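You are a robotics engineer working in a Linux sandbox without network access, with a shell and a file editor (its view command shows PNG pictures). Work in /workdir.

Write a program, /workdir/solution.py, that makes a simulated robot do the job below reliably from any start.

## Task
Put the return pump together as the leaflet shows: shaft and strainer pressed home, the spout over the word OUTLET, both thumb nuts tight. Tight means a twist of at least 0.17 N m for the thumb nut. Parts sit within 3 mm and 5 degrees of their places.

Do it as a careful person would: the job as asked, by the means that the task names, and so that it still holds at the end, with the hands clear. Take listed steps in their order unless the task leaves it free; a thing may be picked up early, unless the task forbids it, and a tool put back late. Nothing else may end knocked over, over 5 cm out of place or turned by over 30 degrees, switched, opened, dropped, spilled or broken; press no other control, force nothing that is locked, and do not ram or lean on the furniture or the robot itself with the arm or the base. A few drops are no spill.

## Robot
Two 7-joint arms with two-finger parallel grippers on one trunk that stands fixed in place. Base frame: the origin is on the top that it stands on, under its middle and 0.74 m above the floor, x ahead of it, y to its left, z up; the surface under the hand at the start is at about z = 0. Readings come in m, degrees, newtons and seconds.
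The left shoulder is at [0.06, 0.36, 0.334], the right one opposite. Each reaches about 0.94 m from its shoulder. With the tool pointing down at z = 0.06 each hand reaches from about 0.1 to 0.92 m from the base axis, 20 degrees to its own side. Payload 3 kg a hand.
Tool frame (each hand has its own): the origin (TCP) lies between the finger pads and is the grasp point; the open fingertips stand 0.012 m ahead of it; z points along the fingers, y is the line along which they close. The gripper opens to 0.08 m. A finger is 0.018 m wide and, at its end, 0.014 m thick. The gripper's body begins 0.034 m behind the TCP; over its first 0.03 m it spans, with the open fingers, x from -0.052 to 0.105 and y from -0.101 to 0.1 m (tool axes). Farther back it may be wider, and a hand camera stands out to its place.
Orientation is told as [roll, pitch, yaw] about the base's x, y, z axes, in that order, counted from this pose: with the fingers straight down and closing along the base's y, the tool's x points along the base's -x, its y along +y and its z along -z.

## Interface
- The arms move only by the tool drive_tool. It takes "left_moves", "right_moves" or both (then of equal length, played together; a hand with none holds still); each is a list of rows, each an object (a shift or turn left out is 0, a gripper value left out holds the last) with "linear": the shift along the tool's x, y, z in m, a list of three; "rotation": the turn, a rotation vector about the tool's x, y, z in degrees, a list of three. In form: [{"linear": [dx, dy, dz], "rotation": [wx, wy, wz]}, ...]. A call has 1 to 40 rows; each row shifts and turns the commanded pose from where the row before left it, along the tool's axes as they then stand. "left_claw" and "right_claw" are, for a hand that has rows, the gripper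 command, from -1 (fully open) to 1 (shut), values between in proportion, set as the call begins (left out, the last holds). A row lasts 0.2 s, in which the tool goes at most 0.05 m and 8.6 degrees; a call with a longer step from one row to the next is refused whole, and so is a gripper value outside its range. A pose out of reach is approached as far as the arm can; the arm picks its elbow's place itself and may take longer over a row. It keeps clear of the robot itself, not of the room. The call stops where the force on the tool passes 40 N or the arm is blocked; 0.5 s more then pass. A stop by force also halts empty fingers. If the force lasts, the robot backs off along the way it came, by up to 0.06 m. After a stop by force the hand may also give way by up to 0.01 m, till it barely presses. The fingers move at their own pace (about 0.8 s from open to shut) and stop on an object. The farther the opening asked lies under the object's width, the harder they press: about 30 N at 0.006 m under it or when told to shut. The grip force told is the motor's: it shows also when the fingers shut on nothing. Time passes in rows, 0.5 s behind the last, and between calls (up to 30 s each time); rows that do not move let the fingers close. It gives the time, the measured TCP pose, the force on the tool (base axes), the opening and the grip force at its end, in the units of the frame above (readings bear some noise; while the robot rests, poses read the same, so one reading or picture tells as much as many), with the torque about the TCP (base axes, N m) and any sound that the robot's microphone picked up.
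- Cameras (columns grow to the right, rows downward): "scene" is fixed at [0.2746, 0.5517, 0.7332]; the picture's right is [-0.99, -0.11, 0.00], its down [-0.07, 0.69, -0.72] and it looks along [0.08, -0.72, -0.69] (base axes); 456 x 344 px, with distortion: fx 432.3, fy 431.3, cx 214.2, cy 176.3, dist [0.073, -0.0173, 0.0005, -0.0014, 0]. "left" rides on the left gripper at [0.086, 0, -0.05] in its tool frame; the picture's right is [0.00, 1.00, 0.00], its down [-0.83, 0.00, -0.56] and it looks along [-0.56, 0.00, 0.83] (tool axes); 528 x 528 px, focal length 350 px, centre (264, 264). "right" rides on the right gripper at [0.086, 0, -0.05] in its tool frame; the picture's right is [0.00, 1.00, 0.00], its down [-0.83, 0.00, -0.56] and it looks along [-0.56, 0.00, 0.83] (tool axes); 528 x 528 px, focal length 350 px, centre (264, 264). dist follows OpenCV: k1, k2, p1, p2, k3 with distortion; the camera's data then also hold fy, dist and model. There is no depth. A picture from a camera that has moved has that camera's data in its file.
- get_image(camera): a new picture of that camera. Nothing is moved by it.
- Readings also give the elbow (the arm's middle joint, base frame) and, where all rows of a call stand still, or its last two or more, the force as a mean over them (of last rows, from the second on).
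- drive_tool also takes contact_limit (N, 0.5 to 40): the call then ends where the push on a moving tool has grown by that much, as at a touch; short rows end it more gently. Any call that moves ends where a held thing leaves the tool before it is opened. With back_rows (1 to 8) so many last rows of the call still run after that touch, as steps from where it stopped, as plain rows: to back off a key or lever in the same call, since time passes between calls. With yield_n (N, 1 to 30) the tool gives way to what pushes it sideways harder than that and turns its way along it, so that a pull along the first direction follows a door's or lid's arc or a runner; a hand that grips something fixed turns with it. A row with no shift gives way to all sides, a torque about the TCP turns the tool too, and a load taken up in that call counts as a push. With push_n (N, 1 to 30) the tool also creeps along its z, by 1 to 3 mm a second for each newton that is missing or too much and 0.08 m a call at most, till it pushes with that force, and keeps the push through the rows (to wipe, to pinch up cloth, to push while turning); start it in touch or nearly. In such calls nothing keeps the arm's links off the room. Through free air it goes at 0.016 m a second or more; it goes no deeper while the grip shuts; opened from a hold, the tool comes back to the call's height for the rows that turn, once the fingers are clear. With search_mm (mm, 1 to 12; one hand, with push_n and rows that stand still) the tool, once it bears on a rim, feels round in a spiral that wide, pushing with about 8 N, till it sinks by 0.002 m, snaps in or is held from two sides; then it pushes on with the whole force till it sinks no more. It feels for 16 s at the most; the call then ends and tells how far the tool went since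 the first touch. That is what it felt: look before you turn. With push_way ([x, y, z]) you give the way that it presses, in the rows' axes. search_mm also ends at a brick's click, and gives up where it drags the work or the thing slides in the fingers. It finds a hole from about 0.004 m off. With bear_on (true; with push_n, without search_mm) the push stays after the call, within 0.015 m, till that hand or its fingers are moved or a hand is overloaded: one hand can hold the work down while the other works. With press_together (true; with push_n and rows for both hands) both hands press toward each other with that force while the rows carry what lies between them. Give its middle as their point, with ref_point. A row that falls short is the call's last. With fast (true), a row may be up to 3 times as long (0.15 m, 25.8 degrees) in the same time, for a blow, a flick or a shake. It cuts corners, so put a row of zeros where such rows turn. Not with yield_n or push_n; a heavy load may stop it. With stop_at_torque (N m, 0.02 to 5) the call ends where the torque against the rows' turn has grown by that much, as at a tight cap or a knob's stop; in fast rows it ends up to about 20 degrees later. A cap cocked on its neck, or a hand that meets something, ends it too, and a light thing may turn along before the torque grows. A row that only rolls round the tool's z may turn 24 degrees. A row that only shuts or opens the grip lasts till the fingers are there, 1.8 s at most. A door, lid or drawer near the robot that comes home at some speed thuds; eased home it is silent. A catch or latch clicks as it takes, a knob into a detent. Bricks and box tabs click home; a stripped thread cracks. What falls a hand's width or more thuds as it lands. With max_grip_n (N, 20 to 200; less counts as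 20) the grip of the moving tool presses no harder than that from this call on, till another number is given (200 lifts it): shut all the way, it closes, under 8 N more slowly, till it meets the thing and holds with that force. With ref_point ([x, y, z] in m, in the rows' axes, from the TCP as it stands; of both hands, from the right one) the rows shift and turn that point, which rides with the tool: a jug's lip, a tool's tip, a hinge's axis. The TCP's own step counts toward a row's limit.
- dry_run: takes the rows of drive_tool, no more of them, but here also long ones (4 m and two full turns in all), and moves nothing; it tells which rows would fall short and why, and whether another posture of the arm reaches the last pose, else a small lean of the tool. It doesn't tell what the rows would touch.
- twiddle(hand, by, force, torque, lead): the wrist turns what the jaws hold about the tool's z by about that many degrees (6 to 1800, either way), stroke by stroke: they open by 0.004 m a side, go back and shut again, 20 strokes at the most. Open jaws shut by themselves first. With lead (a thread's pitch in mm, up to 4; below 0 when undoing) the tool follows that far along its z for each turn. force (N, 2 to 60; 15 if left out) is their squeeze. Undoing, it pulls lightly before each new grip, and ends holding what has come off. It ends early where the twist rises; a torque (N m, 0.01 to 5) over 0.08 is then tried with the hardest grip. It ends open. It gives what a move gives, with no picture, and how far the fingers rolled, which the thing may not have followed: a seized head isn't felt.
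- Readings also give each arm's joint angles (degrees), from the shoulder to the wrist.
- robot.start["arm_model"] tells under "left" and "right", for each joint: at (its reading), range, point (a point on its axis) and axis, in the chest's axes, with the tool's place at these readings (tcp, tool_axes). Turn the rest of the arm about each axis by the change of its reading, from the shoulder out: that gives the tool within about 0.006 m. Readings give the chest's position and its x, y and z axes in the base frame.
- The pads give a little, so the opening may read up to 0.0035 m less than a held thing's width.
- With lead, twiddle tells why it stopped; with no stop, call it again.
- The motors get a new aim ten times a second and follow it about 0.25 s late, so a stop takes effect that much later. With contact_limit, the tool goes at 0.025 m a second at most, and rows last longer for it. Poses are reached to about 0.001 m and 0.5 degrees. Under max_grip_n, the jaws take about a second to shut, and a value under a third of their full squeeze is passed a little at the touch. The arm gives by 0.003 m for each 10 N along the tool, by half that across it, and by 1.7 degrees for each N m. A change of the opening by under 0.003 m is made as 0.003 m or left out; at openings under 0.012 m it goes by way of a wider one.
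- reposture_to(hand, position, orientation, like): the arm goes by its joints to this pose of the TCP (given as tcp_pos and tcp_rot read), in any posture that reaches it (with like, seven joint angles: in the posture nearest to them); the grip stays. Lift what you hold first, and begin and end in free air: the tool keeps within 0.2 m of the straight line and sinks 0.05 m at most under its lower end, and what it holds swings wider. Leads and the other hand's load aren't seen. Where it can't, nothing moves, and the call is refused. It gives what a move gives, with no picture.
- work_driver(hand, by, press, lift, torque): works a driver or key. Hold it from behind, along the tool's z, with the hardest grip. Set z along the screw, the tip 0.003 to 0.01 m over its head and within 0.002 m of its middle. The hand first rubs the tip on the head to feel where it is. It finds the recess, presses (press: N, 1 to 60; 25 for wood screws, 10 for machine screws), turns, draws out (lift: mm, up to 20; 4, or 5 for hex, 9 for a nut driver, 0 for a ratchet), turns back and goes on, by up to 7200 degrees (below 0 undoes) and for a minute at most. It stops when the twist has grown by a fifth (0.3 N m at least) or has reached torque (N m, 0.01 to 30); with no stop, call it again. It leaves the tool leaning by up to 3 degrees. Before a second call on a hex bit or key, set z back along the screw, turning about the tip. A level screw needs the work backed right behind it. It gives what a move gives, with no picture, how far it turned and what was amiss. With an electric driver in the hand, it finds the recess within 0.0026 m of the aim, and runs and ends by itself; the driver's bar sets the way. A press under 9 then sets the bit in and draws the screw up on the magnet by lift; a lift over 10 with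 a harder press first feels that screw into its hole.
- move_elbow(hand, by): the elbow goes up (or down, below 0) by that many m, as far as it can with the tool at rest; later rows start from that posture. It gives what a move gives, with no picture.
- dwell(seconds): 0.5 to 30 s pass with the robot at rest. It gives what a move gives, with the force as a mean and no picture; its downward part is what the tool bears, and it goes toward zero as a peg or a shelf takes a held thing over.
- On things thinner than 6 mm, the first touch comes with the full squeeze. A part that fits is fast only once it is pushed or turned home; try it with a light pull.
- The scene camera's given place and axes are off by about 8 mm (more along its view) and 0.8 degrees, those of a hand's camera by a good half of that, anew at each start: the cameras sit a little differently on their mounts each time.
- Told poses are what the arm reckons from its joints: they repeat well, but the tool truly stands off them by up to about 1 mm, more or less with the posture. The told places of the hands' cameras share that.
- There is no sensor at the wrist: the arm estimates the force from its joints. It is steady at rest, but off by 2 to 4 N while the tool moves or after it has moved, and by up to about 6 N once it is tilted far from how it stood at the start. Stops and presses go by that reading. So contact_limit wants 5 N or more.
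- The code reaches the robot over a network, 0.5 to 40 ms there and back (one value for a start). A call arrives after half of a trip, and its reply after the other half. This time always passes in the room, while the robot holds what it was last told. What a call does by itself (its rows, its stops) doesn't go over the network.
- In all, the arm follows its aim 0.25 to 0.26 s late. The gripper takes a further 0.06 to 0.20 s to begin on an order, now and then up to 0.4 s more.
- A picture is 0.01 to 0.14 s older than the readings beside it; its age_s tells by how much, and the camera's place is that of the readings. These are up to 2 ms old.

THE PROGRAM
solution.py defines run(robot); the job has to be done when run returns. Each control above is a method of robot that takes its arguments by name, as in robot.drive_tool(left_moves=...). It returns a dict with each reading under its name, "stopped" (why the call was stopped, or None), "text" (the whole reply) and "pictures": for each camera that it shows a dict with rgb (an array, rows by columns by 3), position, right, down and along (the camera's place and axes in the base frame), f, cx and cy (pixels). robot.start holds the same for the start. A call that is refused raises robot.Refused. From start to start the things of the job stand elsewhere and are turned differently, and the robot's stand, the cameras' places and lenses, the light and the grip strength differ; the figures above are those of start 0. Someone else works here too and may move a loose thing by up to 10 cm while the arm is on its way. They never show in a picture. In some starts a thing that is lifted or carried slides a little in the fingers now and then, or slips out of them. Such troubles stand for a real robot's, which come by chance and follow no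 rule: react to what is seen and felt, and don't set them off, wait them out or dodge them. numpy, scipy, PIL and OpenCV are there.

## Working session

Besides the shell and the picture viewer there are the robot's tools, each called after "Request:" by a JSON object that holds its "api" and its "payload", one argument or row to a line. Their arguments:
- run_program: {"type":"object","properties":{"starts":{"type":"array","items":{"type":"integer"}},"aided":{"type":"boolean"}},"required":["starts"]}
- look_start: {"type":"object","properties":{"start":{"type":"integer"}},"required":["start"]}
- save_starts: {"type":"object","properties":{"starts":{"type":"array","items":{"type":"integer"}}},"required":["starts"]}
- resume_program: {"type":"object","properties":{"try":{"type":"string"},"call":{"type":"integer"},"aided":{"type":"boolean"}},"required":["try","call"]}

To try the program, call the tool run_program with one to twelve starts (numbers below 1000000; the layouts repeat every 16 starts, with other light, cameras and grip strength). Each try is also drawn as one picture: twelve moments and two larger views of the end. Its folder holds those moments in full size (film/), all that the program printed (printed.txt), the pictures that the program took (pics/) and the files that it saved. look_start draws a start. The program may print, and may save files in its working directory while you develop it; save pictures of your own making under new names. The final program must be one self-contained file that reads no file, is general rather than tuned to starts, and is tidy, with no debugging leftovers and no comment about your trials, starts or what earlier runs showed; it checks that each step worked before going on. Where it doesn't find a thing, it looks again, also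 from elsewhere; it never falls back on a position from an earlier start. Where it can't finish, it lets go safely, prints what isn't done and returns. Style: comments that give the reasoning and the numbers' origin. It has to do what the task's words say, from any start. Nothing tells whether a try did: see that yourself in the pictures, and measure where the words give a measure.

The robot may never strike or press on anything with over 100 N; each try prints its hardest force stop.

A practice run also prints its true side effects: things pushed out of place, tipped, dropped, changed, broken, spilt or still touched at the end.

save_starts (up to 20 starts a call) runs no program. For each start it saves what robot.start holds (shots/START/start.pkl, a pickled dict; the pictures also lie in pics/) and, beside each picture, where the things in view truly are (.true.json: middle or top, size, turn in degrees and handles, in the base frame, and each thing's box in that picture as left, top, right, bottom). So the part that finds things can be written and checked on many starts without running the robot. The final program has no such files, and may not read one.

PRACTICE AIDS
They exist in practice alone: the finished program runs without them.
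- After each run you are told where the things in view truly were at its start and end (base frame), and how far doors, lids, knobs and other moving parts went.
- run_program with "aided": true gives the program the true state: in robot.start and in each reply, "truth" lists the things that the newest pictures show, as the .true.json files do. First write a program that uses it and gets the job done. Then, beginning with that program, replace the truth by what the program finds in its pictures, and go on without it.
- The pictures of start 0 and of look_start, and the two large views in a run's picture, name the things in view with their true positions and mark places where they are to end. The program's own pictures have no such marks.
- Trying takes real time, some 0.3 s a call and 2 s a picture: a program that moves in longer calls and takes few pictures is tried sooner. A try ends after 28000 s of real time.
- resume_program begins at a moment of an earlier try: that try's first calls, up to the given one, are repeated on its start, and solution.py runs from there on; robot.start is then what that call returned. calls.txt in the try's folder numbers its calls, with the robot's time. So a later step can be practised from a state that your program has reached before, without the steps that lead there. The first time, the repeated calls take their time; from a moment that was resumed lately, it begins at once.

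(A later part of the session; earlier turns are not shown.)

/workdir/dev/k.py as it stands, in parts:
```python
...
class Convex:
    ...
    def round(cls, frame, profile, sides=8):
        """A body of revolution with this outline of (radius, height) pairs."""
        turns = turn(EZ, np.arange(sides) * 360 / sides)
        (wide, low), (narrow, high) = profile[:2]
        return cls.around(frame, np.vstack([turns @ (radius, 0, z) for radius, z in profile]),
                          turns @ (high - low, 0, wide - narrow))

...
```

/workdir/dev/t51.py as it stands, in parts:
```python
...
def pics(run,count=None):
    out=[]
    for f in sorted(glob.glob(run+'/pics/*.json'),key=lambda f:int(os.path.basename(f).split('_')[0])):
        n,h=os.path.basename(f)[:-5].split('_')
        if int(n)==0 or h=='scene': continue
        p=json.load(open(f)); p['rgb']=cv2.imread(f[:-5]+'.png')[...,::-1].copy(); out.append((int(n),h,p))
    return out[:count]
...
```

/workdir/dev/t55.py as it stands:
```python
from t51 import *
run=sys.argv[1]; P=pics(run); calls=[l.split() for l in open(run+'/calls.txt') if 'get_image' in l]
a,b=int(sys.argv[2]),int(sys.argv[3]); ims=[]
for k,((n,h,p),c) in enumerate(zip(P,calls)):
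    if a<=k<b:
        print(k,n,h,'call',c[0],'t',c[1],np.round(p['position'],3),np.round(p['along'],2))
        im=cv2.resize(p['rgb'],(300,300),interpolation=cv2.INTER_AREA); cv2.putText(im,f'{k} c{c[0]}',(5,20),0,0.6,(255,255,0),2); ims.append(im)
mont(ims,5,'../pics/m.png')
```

View /workdir/pics/m.png

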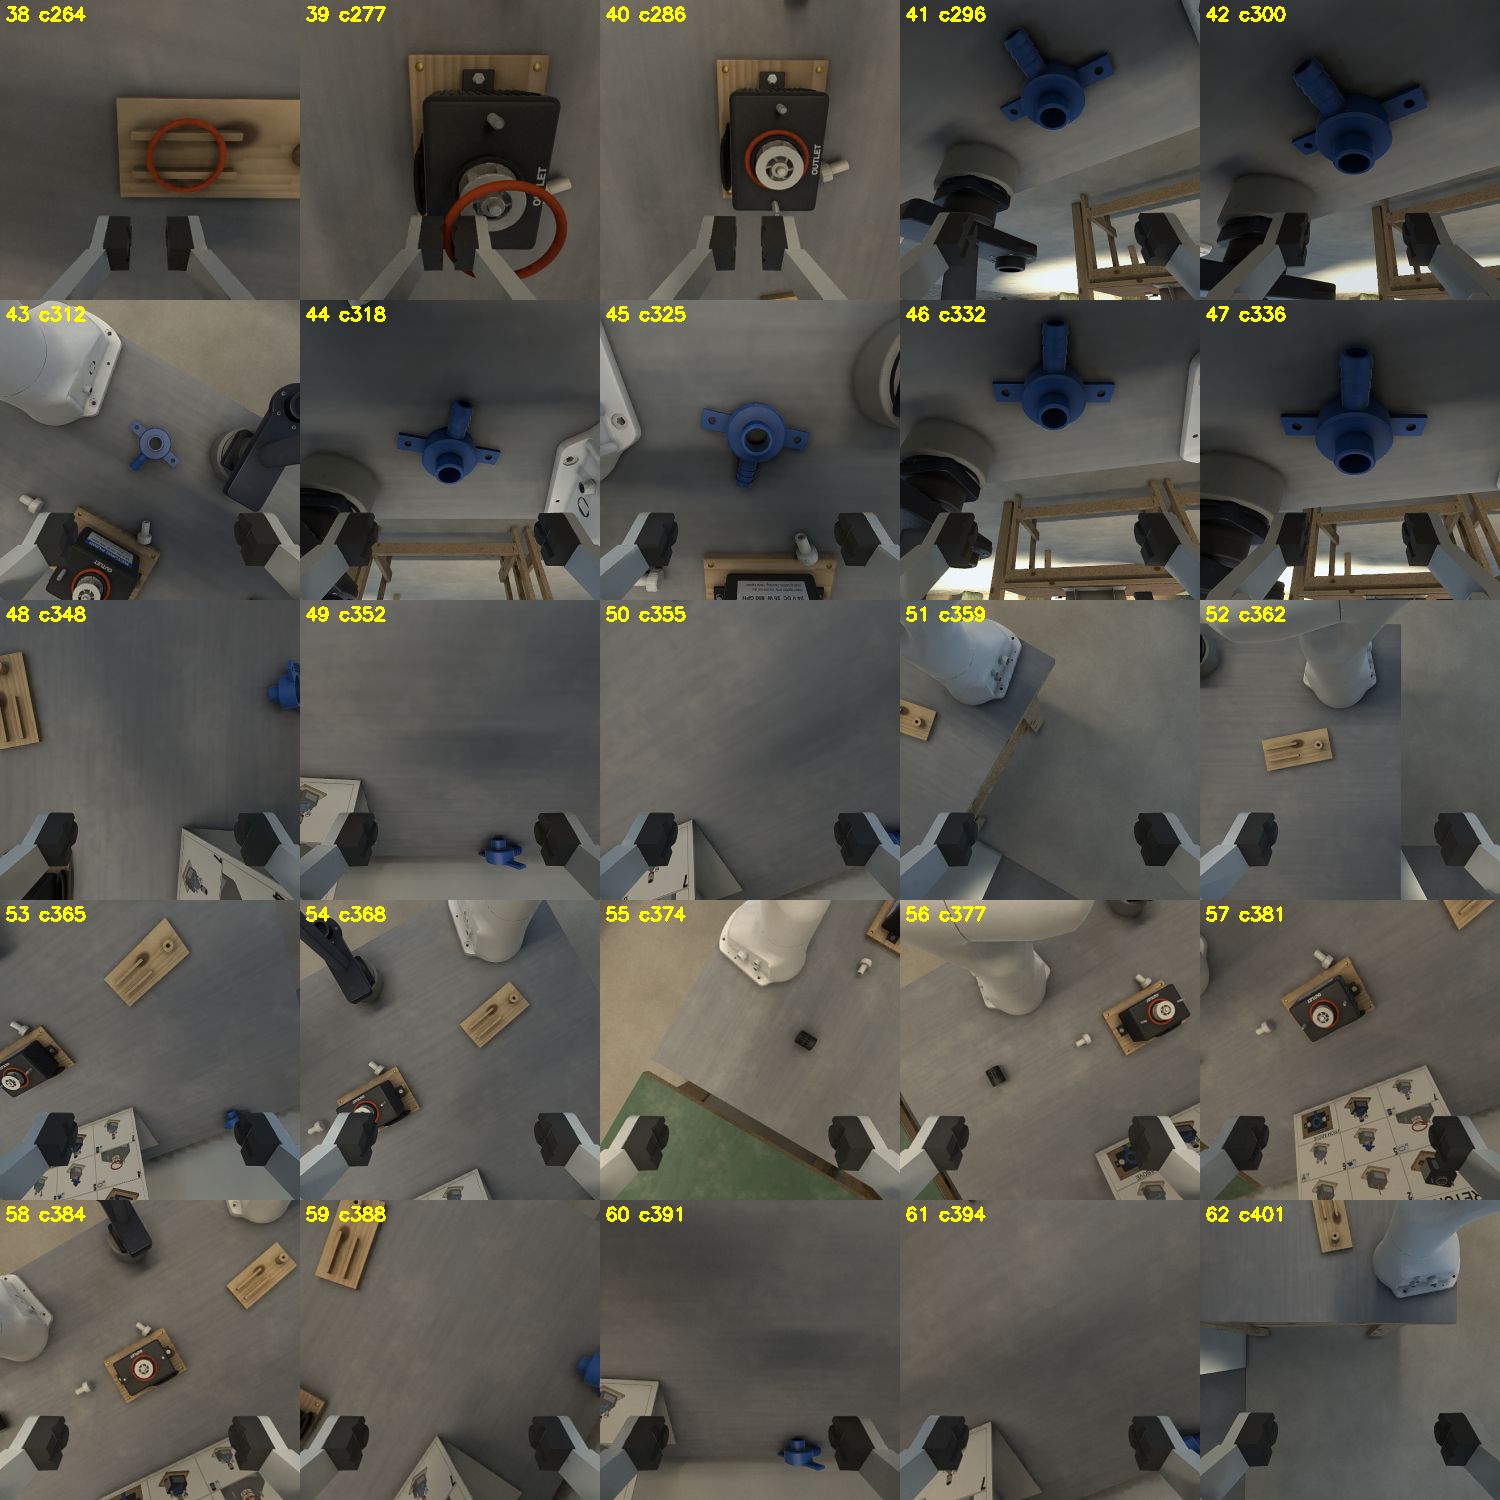

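```bash
cd /workdir && cat src/c_move.py
```

```text
# ------------------------------------------------------------------ moving without knocking things
OPEN = 0.08  # the gripper's full opening
STILL = {"linear": [0, 0, 0], "rotation": [0, 0, 0]}
NO_LOAD = np.zeros((0, 3))
# The trunk as the hand cameras show it: a round foot, a bracket and a pole that leans back by 7 degrees.
TRUNK = [Convex.round(pose(), ((0.049, 0), (0.049, 0.055), (0.04, 0.09))),
         Convex.box(pose(), (-0.135, -0.026, 0.088), (0.072, 0.026, 0.108)),
         Convex.box(pose((-0.012, 0, 0.1), turn(EY, -7)), (-0.022, -0.022, 0), (0.022, 0.022, 1.0))]
# The robot keeps a hand out of a cone round each arm's foot; dry_run tells its size.
FEET = [Convex.round(pose((0.06, side * 0.36, 0)), ((0.102, 0), (0.089, 0.14)), 24) for side in (1, -1)]
# A wall stands behind the bench, beyond the leaflet.
WALL = Convex(pose(), [-EX], [-0.78])
# Folded out to its own side, an arm leaves the whole work area to the other one.
PARKED = np.array([-95.0, -15, 0, 125, 0, 70, 0])
# A posture in the middle of the work area, with all joints far from their stops.
READY = np.array([35.0, 10, 0, 125, 0, 45, -45])
# Loose parts stand up to 92 mm tall and may have been moved, so free travel stays above them.
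TRAVEL_FLOOR = 0.095
TRAVEL_MARGIN = 0.025
# The robot keeps its own distance from itself: a little in straight moves, more when it changes posture.
OWN_MARGIN, REPOSTURE_MARGIN = 0.01, 0.022
# Pairs of balls of one arm that can meet.
_near, _far = np.meshgrid(np.arange(len(BALLS)), np.arange(len(BALLS)), indexing="ij")
_can_meet = (((BALL_LINK[_near] <= 2) & (BALL_LINK[_far] >= 5) & (BALL_CENTRE[_far, 2] > -0.2))
             | (np.isin(BALL_LINK[_near], (3, 5)) & (BALL_CENTRE[_near, 2] < -0.1) & BALL_IS_HAND[_far]))
SELF_PAIRS = _near[_can_meet], _far[_can_meet]


def other(hand):
    return HANDS[1 - HANDS.index(hand)]


def shortfall(value, wanted):
    """0 from the wanted value on, rising to 1 where nothing is left."""
    return np.clip(1 - value / wanted, 0, None) ** 2


class Mover:
    """Both arms, the obstacles known so far, and the robot's latest readings."""

    def __init__(self, robot):
        self.robot = robot
        self.now = dict(robot.start)
        self.arms = {hand: Arm(hand, robot.start) for hand in HANDS}
        self.obstacles = {}  # name: Convex pieces
        self.load = dict.fromkeys(HANDS, NO_LOAD)  # points of a held part, tool frame
        self.aim = dict.fromkeys(HANDS)  # the commanded pose of each tool, where it is known
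        self.trail = dict.fromkeys(HANDS, ())  # the waypoints of each arm's last travel
        self.setbacks = []  # (hand, tool pose) of grips and seats that did not work out
        self.sounds = []  # of catches: "snap" as one takes, "pop" as it lets go
        self.random = np.random.default_rng(0)

    def call(self, control, **arguments):
        try:
            reply = getattr(self.robot, control)(**arguments)
        except self.robot.Refused as refusal:
            raise Trouble(f"{control} was refused: {refusal}") from refusal
        self.now = {**{name: value for name, value in self.now.items() if "mean" not in name}, **reply}
        self.sounds += re.findall("snap|pop", str(reply.get("heard", "")))
        return reply

    def tool(self, hand):
        axes = Rotation.from_euler("xyz", self.now[hand + "_tcp_rot"], degrees=True).as_matrix()
        return pose(self.now[hand + "_tcp_pos"], axes @ POINTING_DOWN)

    def joints(self, hand):
        return np.array(self.now[hand + "_joint angles"], float)

    def gap(self, hand):
        return self.now[hand + "_finger_gap"]

    def force(self, hand):
        """The mean force on the tool at rest, which is steady; a move that ends with resting rows tells it too."""
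        if hand + "_mean force" not in self.now:
            self.drive(hand, [STILL] * 3)
        return np.array(self.now[hand + "_mean force"], float)

    # -- clearances

    def pieces(self, skip=()):
        return [piece for name, pieces in self.obstacles.items() if name not in skip for piece in pieces] + [WALL]

    def hand_room(self, tool, opening, skip=()):
        """Clearance of the gripper's body, and of its fingers, which may come close to the table."""
        rooms = []
        for skin, lift in ((HAND_SKIN, 0.0), (finger_skin(opening), 0.01)):
            points = apply(tool, skin)
            rooms += [points[:, 2].min() + lift] + [p.distance(points).min() for p in self.pieces(skip)]
            rooms += [p.distance(points).min() - 4 * MM for p in TRUNK]
            rooms += [p.distance(points).min() + lift for p in FEET]
        return min(rooms)

    def arm_room(self, hand, joints, travelling=True, neighbour=None, own_margin=REPOSTURE_MARGIN):
        """Clearance of each posture; at work the gripper itself is left to hand_room."""
        arm = self.arms[hand]
        balls = arm.balls(joints)
        near, far = SELF_PAIRS
        room = (length(balls[:, near] - balls[:, far]) - BALL_RADIUS[near] - BALL_RADIUS[far]).min(1)
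        moving = BALL_LINK > 0
        centres, radii, is_hand = balls[:, moving], BALL_RADIUS[moving], BALL_IS_HAND[moving]
        if len(self.load[hand]):
            axes, origins = arm.frames(joints)
            held = origins[:, 7:] + self.load[hand] @ axes[:, 7].transpose(0, 2, 1)
            fixed = BALL_LINK <= 2
            room = np.minimum(room, (length(held[:, :, None] - balls[:, None, fixed])
                                     - BALL_RADIUS[fixed]).min((1, 2)))
            centres = np.concatenate([centres, held], 1)
            radii, is_hand = np.r_[radii, np.zeros(held.shape[1])], np.r_[is_hand, np.ones(held.shape[1], bool)]
        others = self.arms[other(hand)].balls(self.joints(other(hand)) if neighbour is None else neighbour)[0]
        room = np.minimum(room, (length(centres[:, :, None] - others) - radii[:, None] - BALL_RADIUS).min((1, 2)))
        if not travelling:
            centres, radii = centres[:, ~is_hand], radii[~is_hand]
        for piece in TRUNK:
            room = np.minimum(room, (piece.distance(centres) - radii).min(1))
        room = room - own_margin
        floor = TRAVEL_FLOOR - TRAVEL_MARGIN if travelling else 0.0
        room = np.minimum(room, (centres[..., 2] - floor - radii).min(1))
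        for piece in self.pieces():
            room = np.minimum(room, (piece.distance(centres) - radii).min(1))
        return room

    def best_posture(self, hand, tools, start=None):
        """Cost and posture at the first of some poses that the arm is to pass in straight lines."""
        arm, neighbour = self.arms[hand], self.parked(other(hand), tools[-1][:3, 3])
        joints = arm.postures(tools[-1], step=6.0)
        joints = joints[arm.slack(joints) > 3]
        cost = np.zeros(len(joints))
        for k, tool in enumerate(tools[::-1]):
            if k and len(joints):
                joints = arm.nearby(joints, tool)
                reached = np.nan_to_num(arm.slack(joints), nan=-1) > 3
                joints, cost = joints[reached], cost[reached]
            if not len(joints):
                return np.inf, None
            room = self.arm_room(hand, joints, k == len(tools) - 1, neighbour, OWN_MARGIN)
            # Near a singular posture the arm follows straight lines badly and misjudges forces.
            agility = np.linalg.svd(arm.jacobian(joints) * np.array([1, 1, 1, 0.3, 0.3, 0.3])[:, None])[1][:, -1]
            here = 6 * shortfall(room, 0.04) + 4 * shortfall(arm.slack(joints), 22) + 6 * shortfall(agility, 0.07)
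            joints, cost = joints[room > 0.004], np.maximum(cost, here)[room > 0.004]
        if not len(joints):
            return np.inf, None
        # Prefer the elbow up, as the robot itself does, and a short way there.
        start = self.joints(hand) if start is None else start
        cost = cost + (joints[:, 2] / 90) ** 2 + (joints[:, 1] / 120) ** 2 + np.abs(joints - start).max(1) / 300
        return cost.min(), joints[cost.argmin()]

    # -- travel in joint space

    def path(self, hand, goal):
        """Joint waypoints with clear straight ways between them: a low detour, else two growing trees."""
        arm, start = self.arms[hand], self.joints(hand)
        ends = np.array([start, goal])
        end_room = self.arm_room(hand, ends)

        def clear(a, b):
            way = np.linspace(a, b, int(np.abs(b - a).max() / 2) + 2)
            # The margin builds up gradually from an end that is itself close to something.
            from_ends = np.abs(way[:, None] - ends).max(2)
            wanted = np.minimum(TRAVEL_MARGIN, (end_room - 0.003 + from_ends * 0.0006).min(1))
            return (self.arm_room(hand, way) >= wanted).all()

        if clear(start, goal):
            return [goal]
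        detours = start + self.random.uniform(0.1, 0.9, (400, 1)) * (goal - start)
        detours += self.random.normal(size=(400, 7)) * np.linspace(3, 30, 400)[:, None]
        detours = detours[(arm.slack(detours) > 5) & (self.arm_room(hand, detours) > TRAVEL_MARGIN)]
        effort = length(detours[:, None] - ends).sum(1) + 300 * arm.frames(detours)[1][:, 7, 2]
        for detour in detours[effort.argsort()[:80]]:
            if clear(start, detour) and clear(detour, goal):
                return [detour, goal]
        trees = [[[start]], [[goal]]]  # each branch lists the waypoints from its root
        for point in self.trail[hand][::-1]:  # the way that led into a narrow place also leads out of it
            if clear(trees[0][-1][-1], point):
                trees[0].append(trees[0][-1] + [point])
        for attempt in range(900):
            grown, facing = trees[attempt % 2], trees[1 - attempt % 2]
            aim = self.random.normal(ends[attempt % 2] * 0.5 + ends.mean(0) * 0.5, 25 + attempt / 10)
            aim = np.clip(aim, arm.low + 8, arm.high - 8)
            branch = min(grown, key=lambda b: length(b[-1] - aim))
            point = branch[-1] + (aim - branch[-1]) * min(1, self.random.uniform(15, 70) / length(aim - branch[-1]))
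            if not clear(branch[-1], point):
                continue
            grown.append(branch + [point])
            partner = min(facing, key=lambda b: length(b[-1] - point))
            if clear(point, partner[-1]):
                way = grown[-1] + partner[::-1]
                way = way[::-1] if attempt % 2 else way
                short, k = [], 0
                while k < len(way) - 1:
                    k = next(j for j in range(len(way) - 1, k, -1) if j == k + 1 or clear(way[k], way[j]))
                    short.append(way[k])
                return short
        raise Trouble(f"no clear way for the {hand} arm")

    def travel(self, hand, goal):
        """Go to a posture, in legs so short that the robot takes each by the direct way that was checked."""
        corners, self.trail[hand] = self.path(hand, goal), []
        for corner in corners:
            start = self.joints(hand)
            self.trail[hand].append(start)
            if np.abs(corner - start).max() > 1:
                for joints in np.linspace(start, corner, int(np.abs(corner - start).max() / 50) + 2)[1:]:
                    self.leg(hand, joints)

    def leg(self, hand, joints, halve=2):
        """Rows carry a part gently, but only reposture_to also sets the elbow; each stands in for the other."""
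        arm = self.arms[hand]
        tools = [arm.tool(q) for q in np.linspace(self.joints(hand), joints, 5)[1:]]
        elbow_up = max(abs(self.joints(hand)[2]), abs(joints[2])) < 60  # else rows stray from the checked postures
        if len(self.load[hand]) and elbow_up and self.in_reach(hand, *tools):
            self.glide(hand, *tools, step=0.02)
            if np.abs(self.joints(hand) - joints).max() < 12:
                return
        angles = Rotation.from_matrix(tools[-1][:3, :3] @ POINTING_DOWN).as_euler("xyz", degrees=True)
        try:
            reply = self.call("reposture_to", hand=hand, position=tools[-1][:3, 3].tolist(),
                              orientation=angles.tolist(), like=joints.tolist())
        except Trouble:
            if halve and np.abs(self.joints(hand) - joints).max() > 15:
                self.leg(hand, (self.joints(hand) + joints) / 2, halve - 1)
                return self.leg(hand, joints, halve - 1)
            reply = self.glide(hand, tools[-1])
        self.aim[hand] = None if reply["stopped"] else tools[-1]
        if reply["stopped"] or np.abs(self.joints(hand) - joints).max() > 35:
            raise Trouble(f"the {hand} arm did not arrive: {reply['stopped']}")

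    def parked(self, hand, point):
        """The posture in which this arm is least in the way of work at a point: turned right away from it."""
        here, way = self.joints(hand), (point - self.arms[hand].shoulder)[:2] * (1, self.arms[hand].sign[0])
        folded = here[0] < -75 and np.abs(here - PARKED)[1:].max() < 20
        if len(self.load[hand]) or (folded and length(way) > 0.33):
            return here  # with a part in its hand, too, it stays where it is
        return PARKED if length(way) > 0.33 else np.r_[np.clip(heading(way) - 180, -150, -80), PARKED[1:]]

    def make_way(self, hand, point):
        """Park the other arm, so that this one can work at a point."""
        goal = self.parked(other(hand), point)
        if np.abs(self.joints(other(hand)) - goal).max() > 20:
            self.travel(other(hand), goal)

    def go(self, hand, way):
        """Bring a hand to the first of some poses, in a posture from which it can pass through the others."""
        try:
            self.make_way(hand, way[-1][:3, 3])
            joints = self.best_posture(hand, way)[1]
            if joints is None:
                raise Trouble(f"the {hand} arm has no posture for that")
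            self.travel(hand, joints)
        except Trouble:
            self.setbacks.append((hand, way[-1]))
            raise

    # -- straight moves

    def commanded(self, hand):
        """Rows count from the commanded pose, which friction and contact keep a little off the true one."""
        return self.tool(hand) if self.aim[hand] is None else self.aim[hand]

    def rows(self, hand, targets, step):
        """The robot rounds each row to 0.1 mm, so what one row loses by that is made up in the next."""
        rows, start = [], self.commanded(hand)
        here = start
        for target in targets:
            distance, angle = apart(start, target)
            count = int(max(distance / step, angle / 8) - 0.01) + 1
            for k in range(1, count + 1):
                move = inverse(here) @ between(start, target, k / count)
                linear, rotation = move[:3, 3].round(4), rotvec(move[:3, :3]).round(1)
                rows.append({"linear": linear.tolist(), "rotation": rotation.tolist()})
                here = here @ pose(linear, from_rotvec(rotation))
            start = target
        return rows

    def drive(self, hand, rows, opening=None, **options):
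        if opening is not None:
            options[hand + "_claw"] = float(np.clip(1 - 2 * opening / OPEN, -1, 1))
        reply = self.call("drive_tool", **{hand + "_moves": rows}, **options)
        if reply["stopped"] or "push_n" in options or "out of reach" in reply["text"]:
            self.aim[hand] = None
        elif self.aim[hand] is not None:
            for row in rows:
                self.aim[hand] = self.aim[hand] @ pose(row["linear"], from_rotvec(row["rotation"]))
        return reply

    def line(self, hand, *targets, step=0.025, rest=0, **options):
        """Go through some poses in straight lines, unless something stops the hand."""
        self.aim[hand] = self.commanded(hand)
        rows = self.rows(hand, targets, step) + [STILL] * rest
        for first in range(0, len(rows), 40):
            reply = self.drive(hand, rows[first:first + 40], **options)
            if self.aim[hand] is None:
                break
        return reply

    def glide(self, hand, *targets, **options):
        """A straight move that is to meet nothing."""
        reply = self.line(hand, *targets, **options)
        if reply["stopped"] or length((self.tool(hand) - targets[-1])[:3, 3]) > 6 * MM:
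            self.aim[hand] = None
            raise Trouble(f"the {hand} hand did not arrive: {reply['stopped'] or 'out of reach'}")
        return reply

    def in_reach(self, hand, *targets):
        rows = self.rows(hand, targets, 0.04)
        return len(rows) <= 40 and "fall short" not in self.call("dry_run", **{hand + "_moves": rows})["text"]

    def fingers(self, hand, opening, **options):
        return self.drive(hand, [STILL], opening, **options)
```

```bash
cd /workdir/dev && python - <<'E'
from t51 import *
run='../runs/075_start205'; P=pics(run); calls=[l.split() for l in open(run+'/calls.txt') if 'get_image' in l]
print(len(P))
for k,((n,h,p),c) in enumerate(zip(P,calls)):
    if 55<=k<135: print(k,h[0],c[0],c[1],np.round(p['position'],2).tolist(),end=' | ')
E
python t55.py ../runs/075_start205 64 94 >/dev/null
```

```text
559
55 r 589 951.5 [0.29, 0.05, 0.24] | 56 r 674 1095.4 [0.29, 0.05, 0.24] | 57 r 678 1097.5 [0.29, 0.05, 0.24] | 58 r 749 1175.3 [0.29, 0.14, 0.24] | 59 r 807 1238.5 [0.29, 0.05, 0.24] | 60 r 851 1293.4 [0.44, -0.24, 0.23] | 61 r 855 1296.0 [0.44, -0.24, 0.16] | 62 r 870 1316.0 [0.45, 0.08, 0.37] | 63 r 873 1320.0 [0.45, 0.01, 0.18] | 64 r 877 1323.8 [0.39, -0.1, 0.18] | 65 r 880 1333.5 [0.35, -0.11, 0.15] | 66 r 884 1336.0 [0.35, -0.11, 0.09] | 67 r 901 1355.0 [0.32, -0.03, 0.38] | 68 r 904 1359.3 [0.21, -0.15, 0.21] | 69 l 914 1379.2 [0.36, -0.02, 0.17] | 70 r 923 1395.7 [0.24, -0.1, 0.23] | 71 r 927 1398.2 [0.24, -0.1, 0.16] | 72 r 941 1419.7 [0.39, -0.12, 0.37] | 73 l 951 1441.3 [0.29, 0.0, 0.17] | 74 l 955 1445.6 [0.3, -0.11, 0.21] | 75 l 958 1448.7 [0.24, -0.11, 0.23] | 76 l 962 1451.0 [0.24, -0.11, 0.16] | 77 l 976 1470.6 [0.26, 0.06, 0.38] | 78 r 987 1494.4 [0.2, 0.14, 0.29] | 79 r 990 1497.4 [0.24, 0.08, 0.29] | 80 r 993 1500.6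 [0.15, 0.04, 0.18] | 81 r 997 1504.7 [0.26, -0.02, 0.18] | 82 r 1001 1509.8 [0.37, 0.0, 0.17] | 83 r 1004 1512.4 [0.41, 0.11, 0.3] | 84 r 1007 1515.3 [0.35, 0.0, 0.28] | 85 r 1011 1520.1 [0.47, 0.2, 0.18] | 86 r 1015 1524.5 [0.44, 0.03, 0.25] | 87 r 1019 1529.6 [0.47, 0.2, 0.17] | 88 r 1023 1533.2 [0.44, 0.03, 0.25] | 89 r 1028 1539.6 [0.14, 0.05, 0.17] | 90 r 1032 1543.7 [0.25, 0.01, 0.3] | 91 r 1036 1548.8 [0.17, 0.11, 0.28] | 92 r 1041 1556.8 [0.37, -0.0, 0.17] | 93 r 1044 1559.4 [0.4, 0.11, 0.3] | 94 r 1047 1562.5 [0.32, 0.1, 0.29] | 95 r 1050 1565.4 [0.26, 0.07, 0.29] | 96 l 1057 1577.5 [0.2, 0.62, 0.52] | 97 r 1064 1592.5 [0.15, 0.09, 0.25] | 98 r 1070 1600.3 [0.34, 0.31, 0.3] | 99 l 1079 1618.1 [0.26, 0.49, 0.21] | 100 l 1084 1623.7 [0.3, 0.7, 0.25] | 101 r 1095 1643.6 [0.28, 0.38, 0.17] | 102 r 1099 1647.6 [0.37, 0.31, 0.3] | 103 l 1107 1663.5 [0.32, 0.38, 0.52] | 104 r 1115 1680.0 [0.16, 0.08, 0.25] | 105 r 1121 1687.1 [0.36, 0.25, 0.3] | 106 r 1124 1689.8 [0.47, 0.26, 0.18] | 107 r 1128 1693.4 [0.4, 0.37, 0.18] | 108 r 1131 1697.0 [0.45, 0.29, 0.18] | 109 r 1135 1700.7 [0.5, 0.13, 0.25] | 110 l 1145 1720.3 [0.29, 0.28, 0.46] | 111 r 1158 1747.5 [0.29, 0.37, 0.18] | 112 r 1162 1751.2 [0.38, 0.29, 0.3] | 113 r 1165 1755.0 [0.43, 0.32, 0.18] | 114 r 1169 1758.5 [0.32, 0.38, 0.18] | 115 r 1173 1792.2 [0.34, 0.17, 0.25] | 116 r 1178 1797.5 [0.27, 0.14, 0.38] | 117 r 1181 1801.7 [0.32, 0.25, 0.29] | 118 r 1184 1804.2 [0.37, 0.15, 0.25] | 119 r 1189 1809.4 [0.29, -0.02, 0.18] | 120 r 1193 1813.5 [0.4, 0.11, 0.3] | 121 r 1197 1819.4 [0.34, 0.3, 0.3] | 122 r 1201 1823.2 [0.25, 0.35, 0.3] | 123 r 1205 1828.2 [0.42, 0.05, 0.25] | 124 r 1208 1832.0 [0.47, 0.2, 0.17] | 125 r 1212 1835.6 [0.44, 0.04, 0.25] | 126 r 1215 1838.3 [0.38, -0.0, 0.17] | 127 r 1219 1842.0 [0.44, 0.11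, 0.17] | 128 r 1225 1849.4 [0.22, -0.01, 0.18] | 129 r 1229 1853.5 [0.35, -0.01, 0.17] | 130 r 1233 1858.4 [0.37, 0.14, 0.28] | 131 l 1239 1870.5 [0.15, 0.66, 0.52] | 132 l 1243 1876.0 [0.19, 0.53, 0.21] | 133 l 1248 1882.3 [0.29, 0.7, 0.17] | 134 l 1257 1897.1 [0.32, 0.59, 0.25] | 
```

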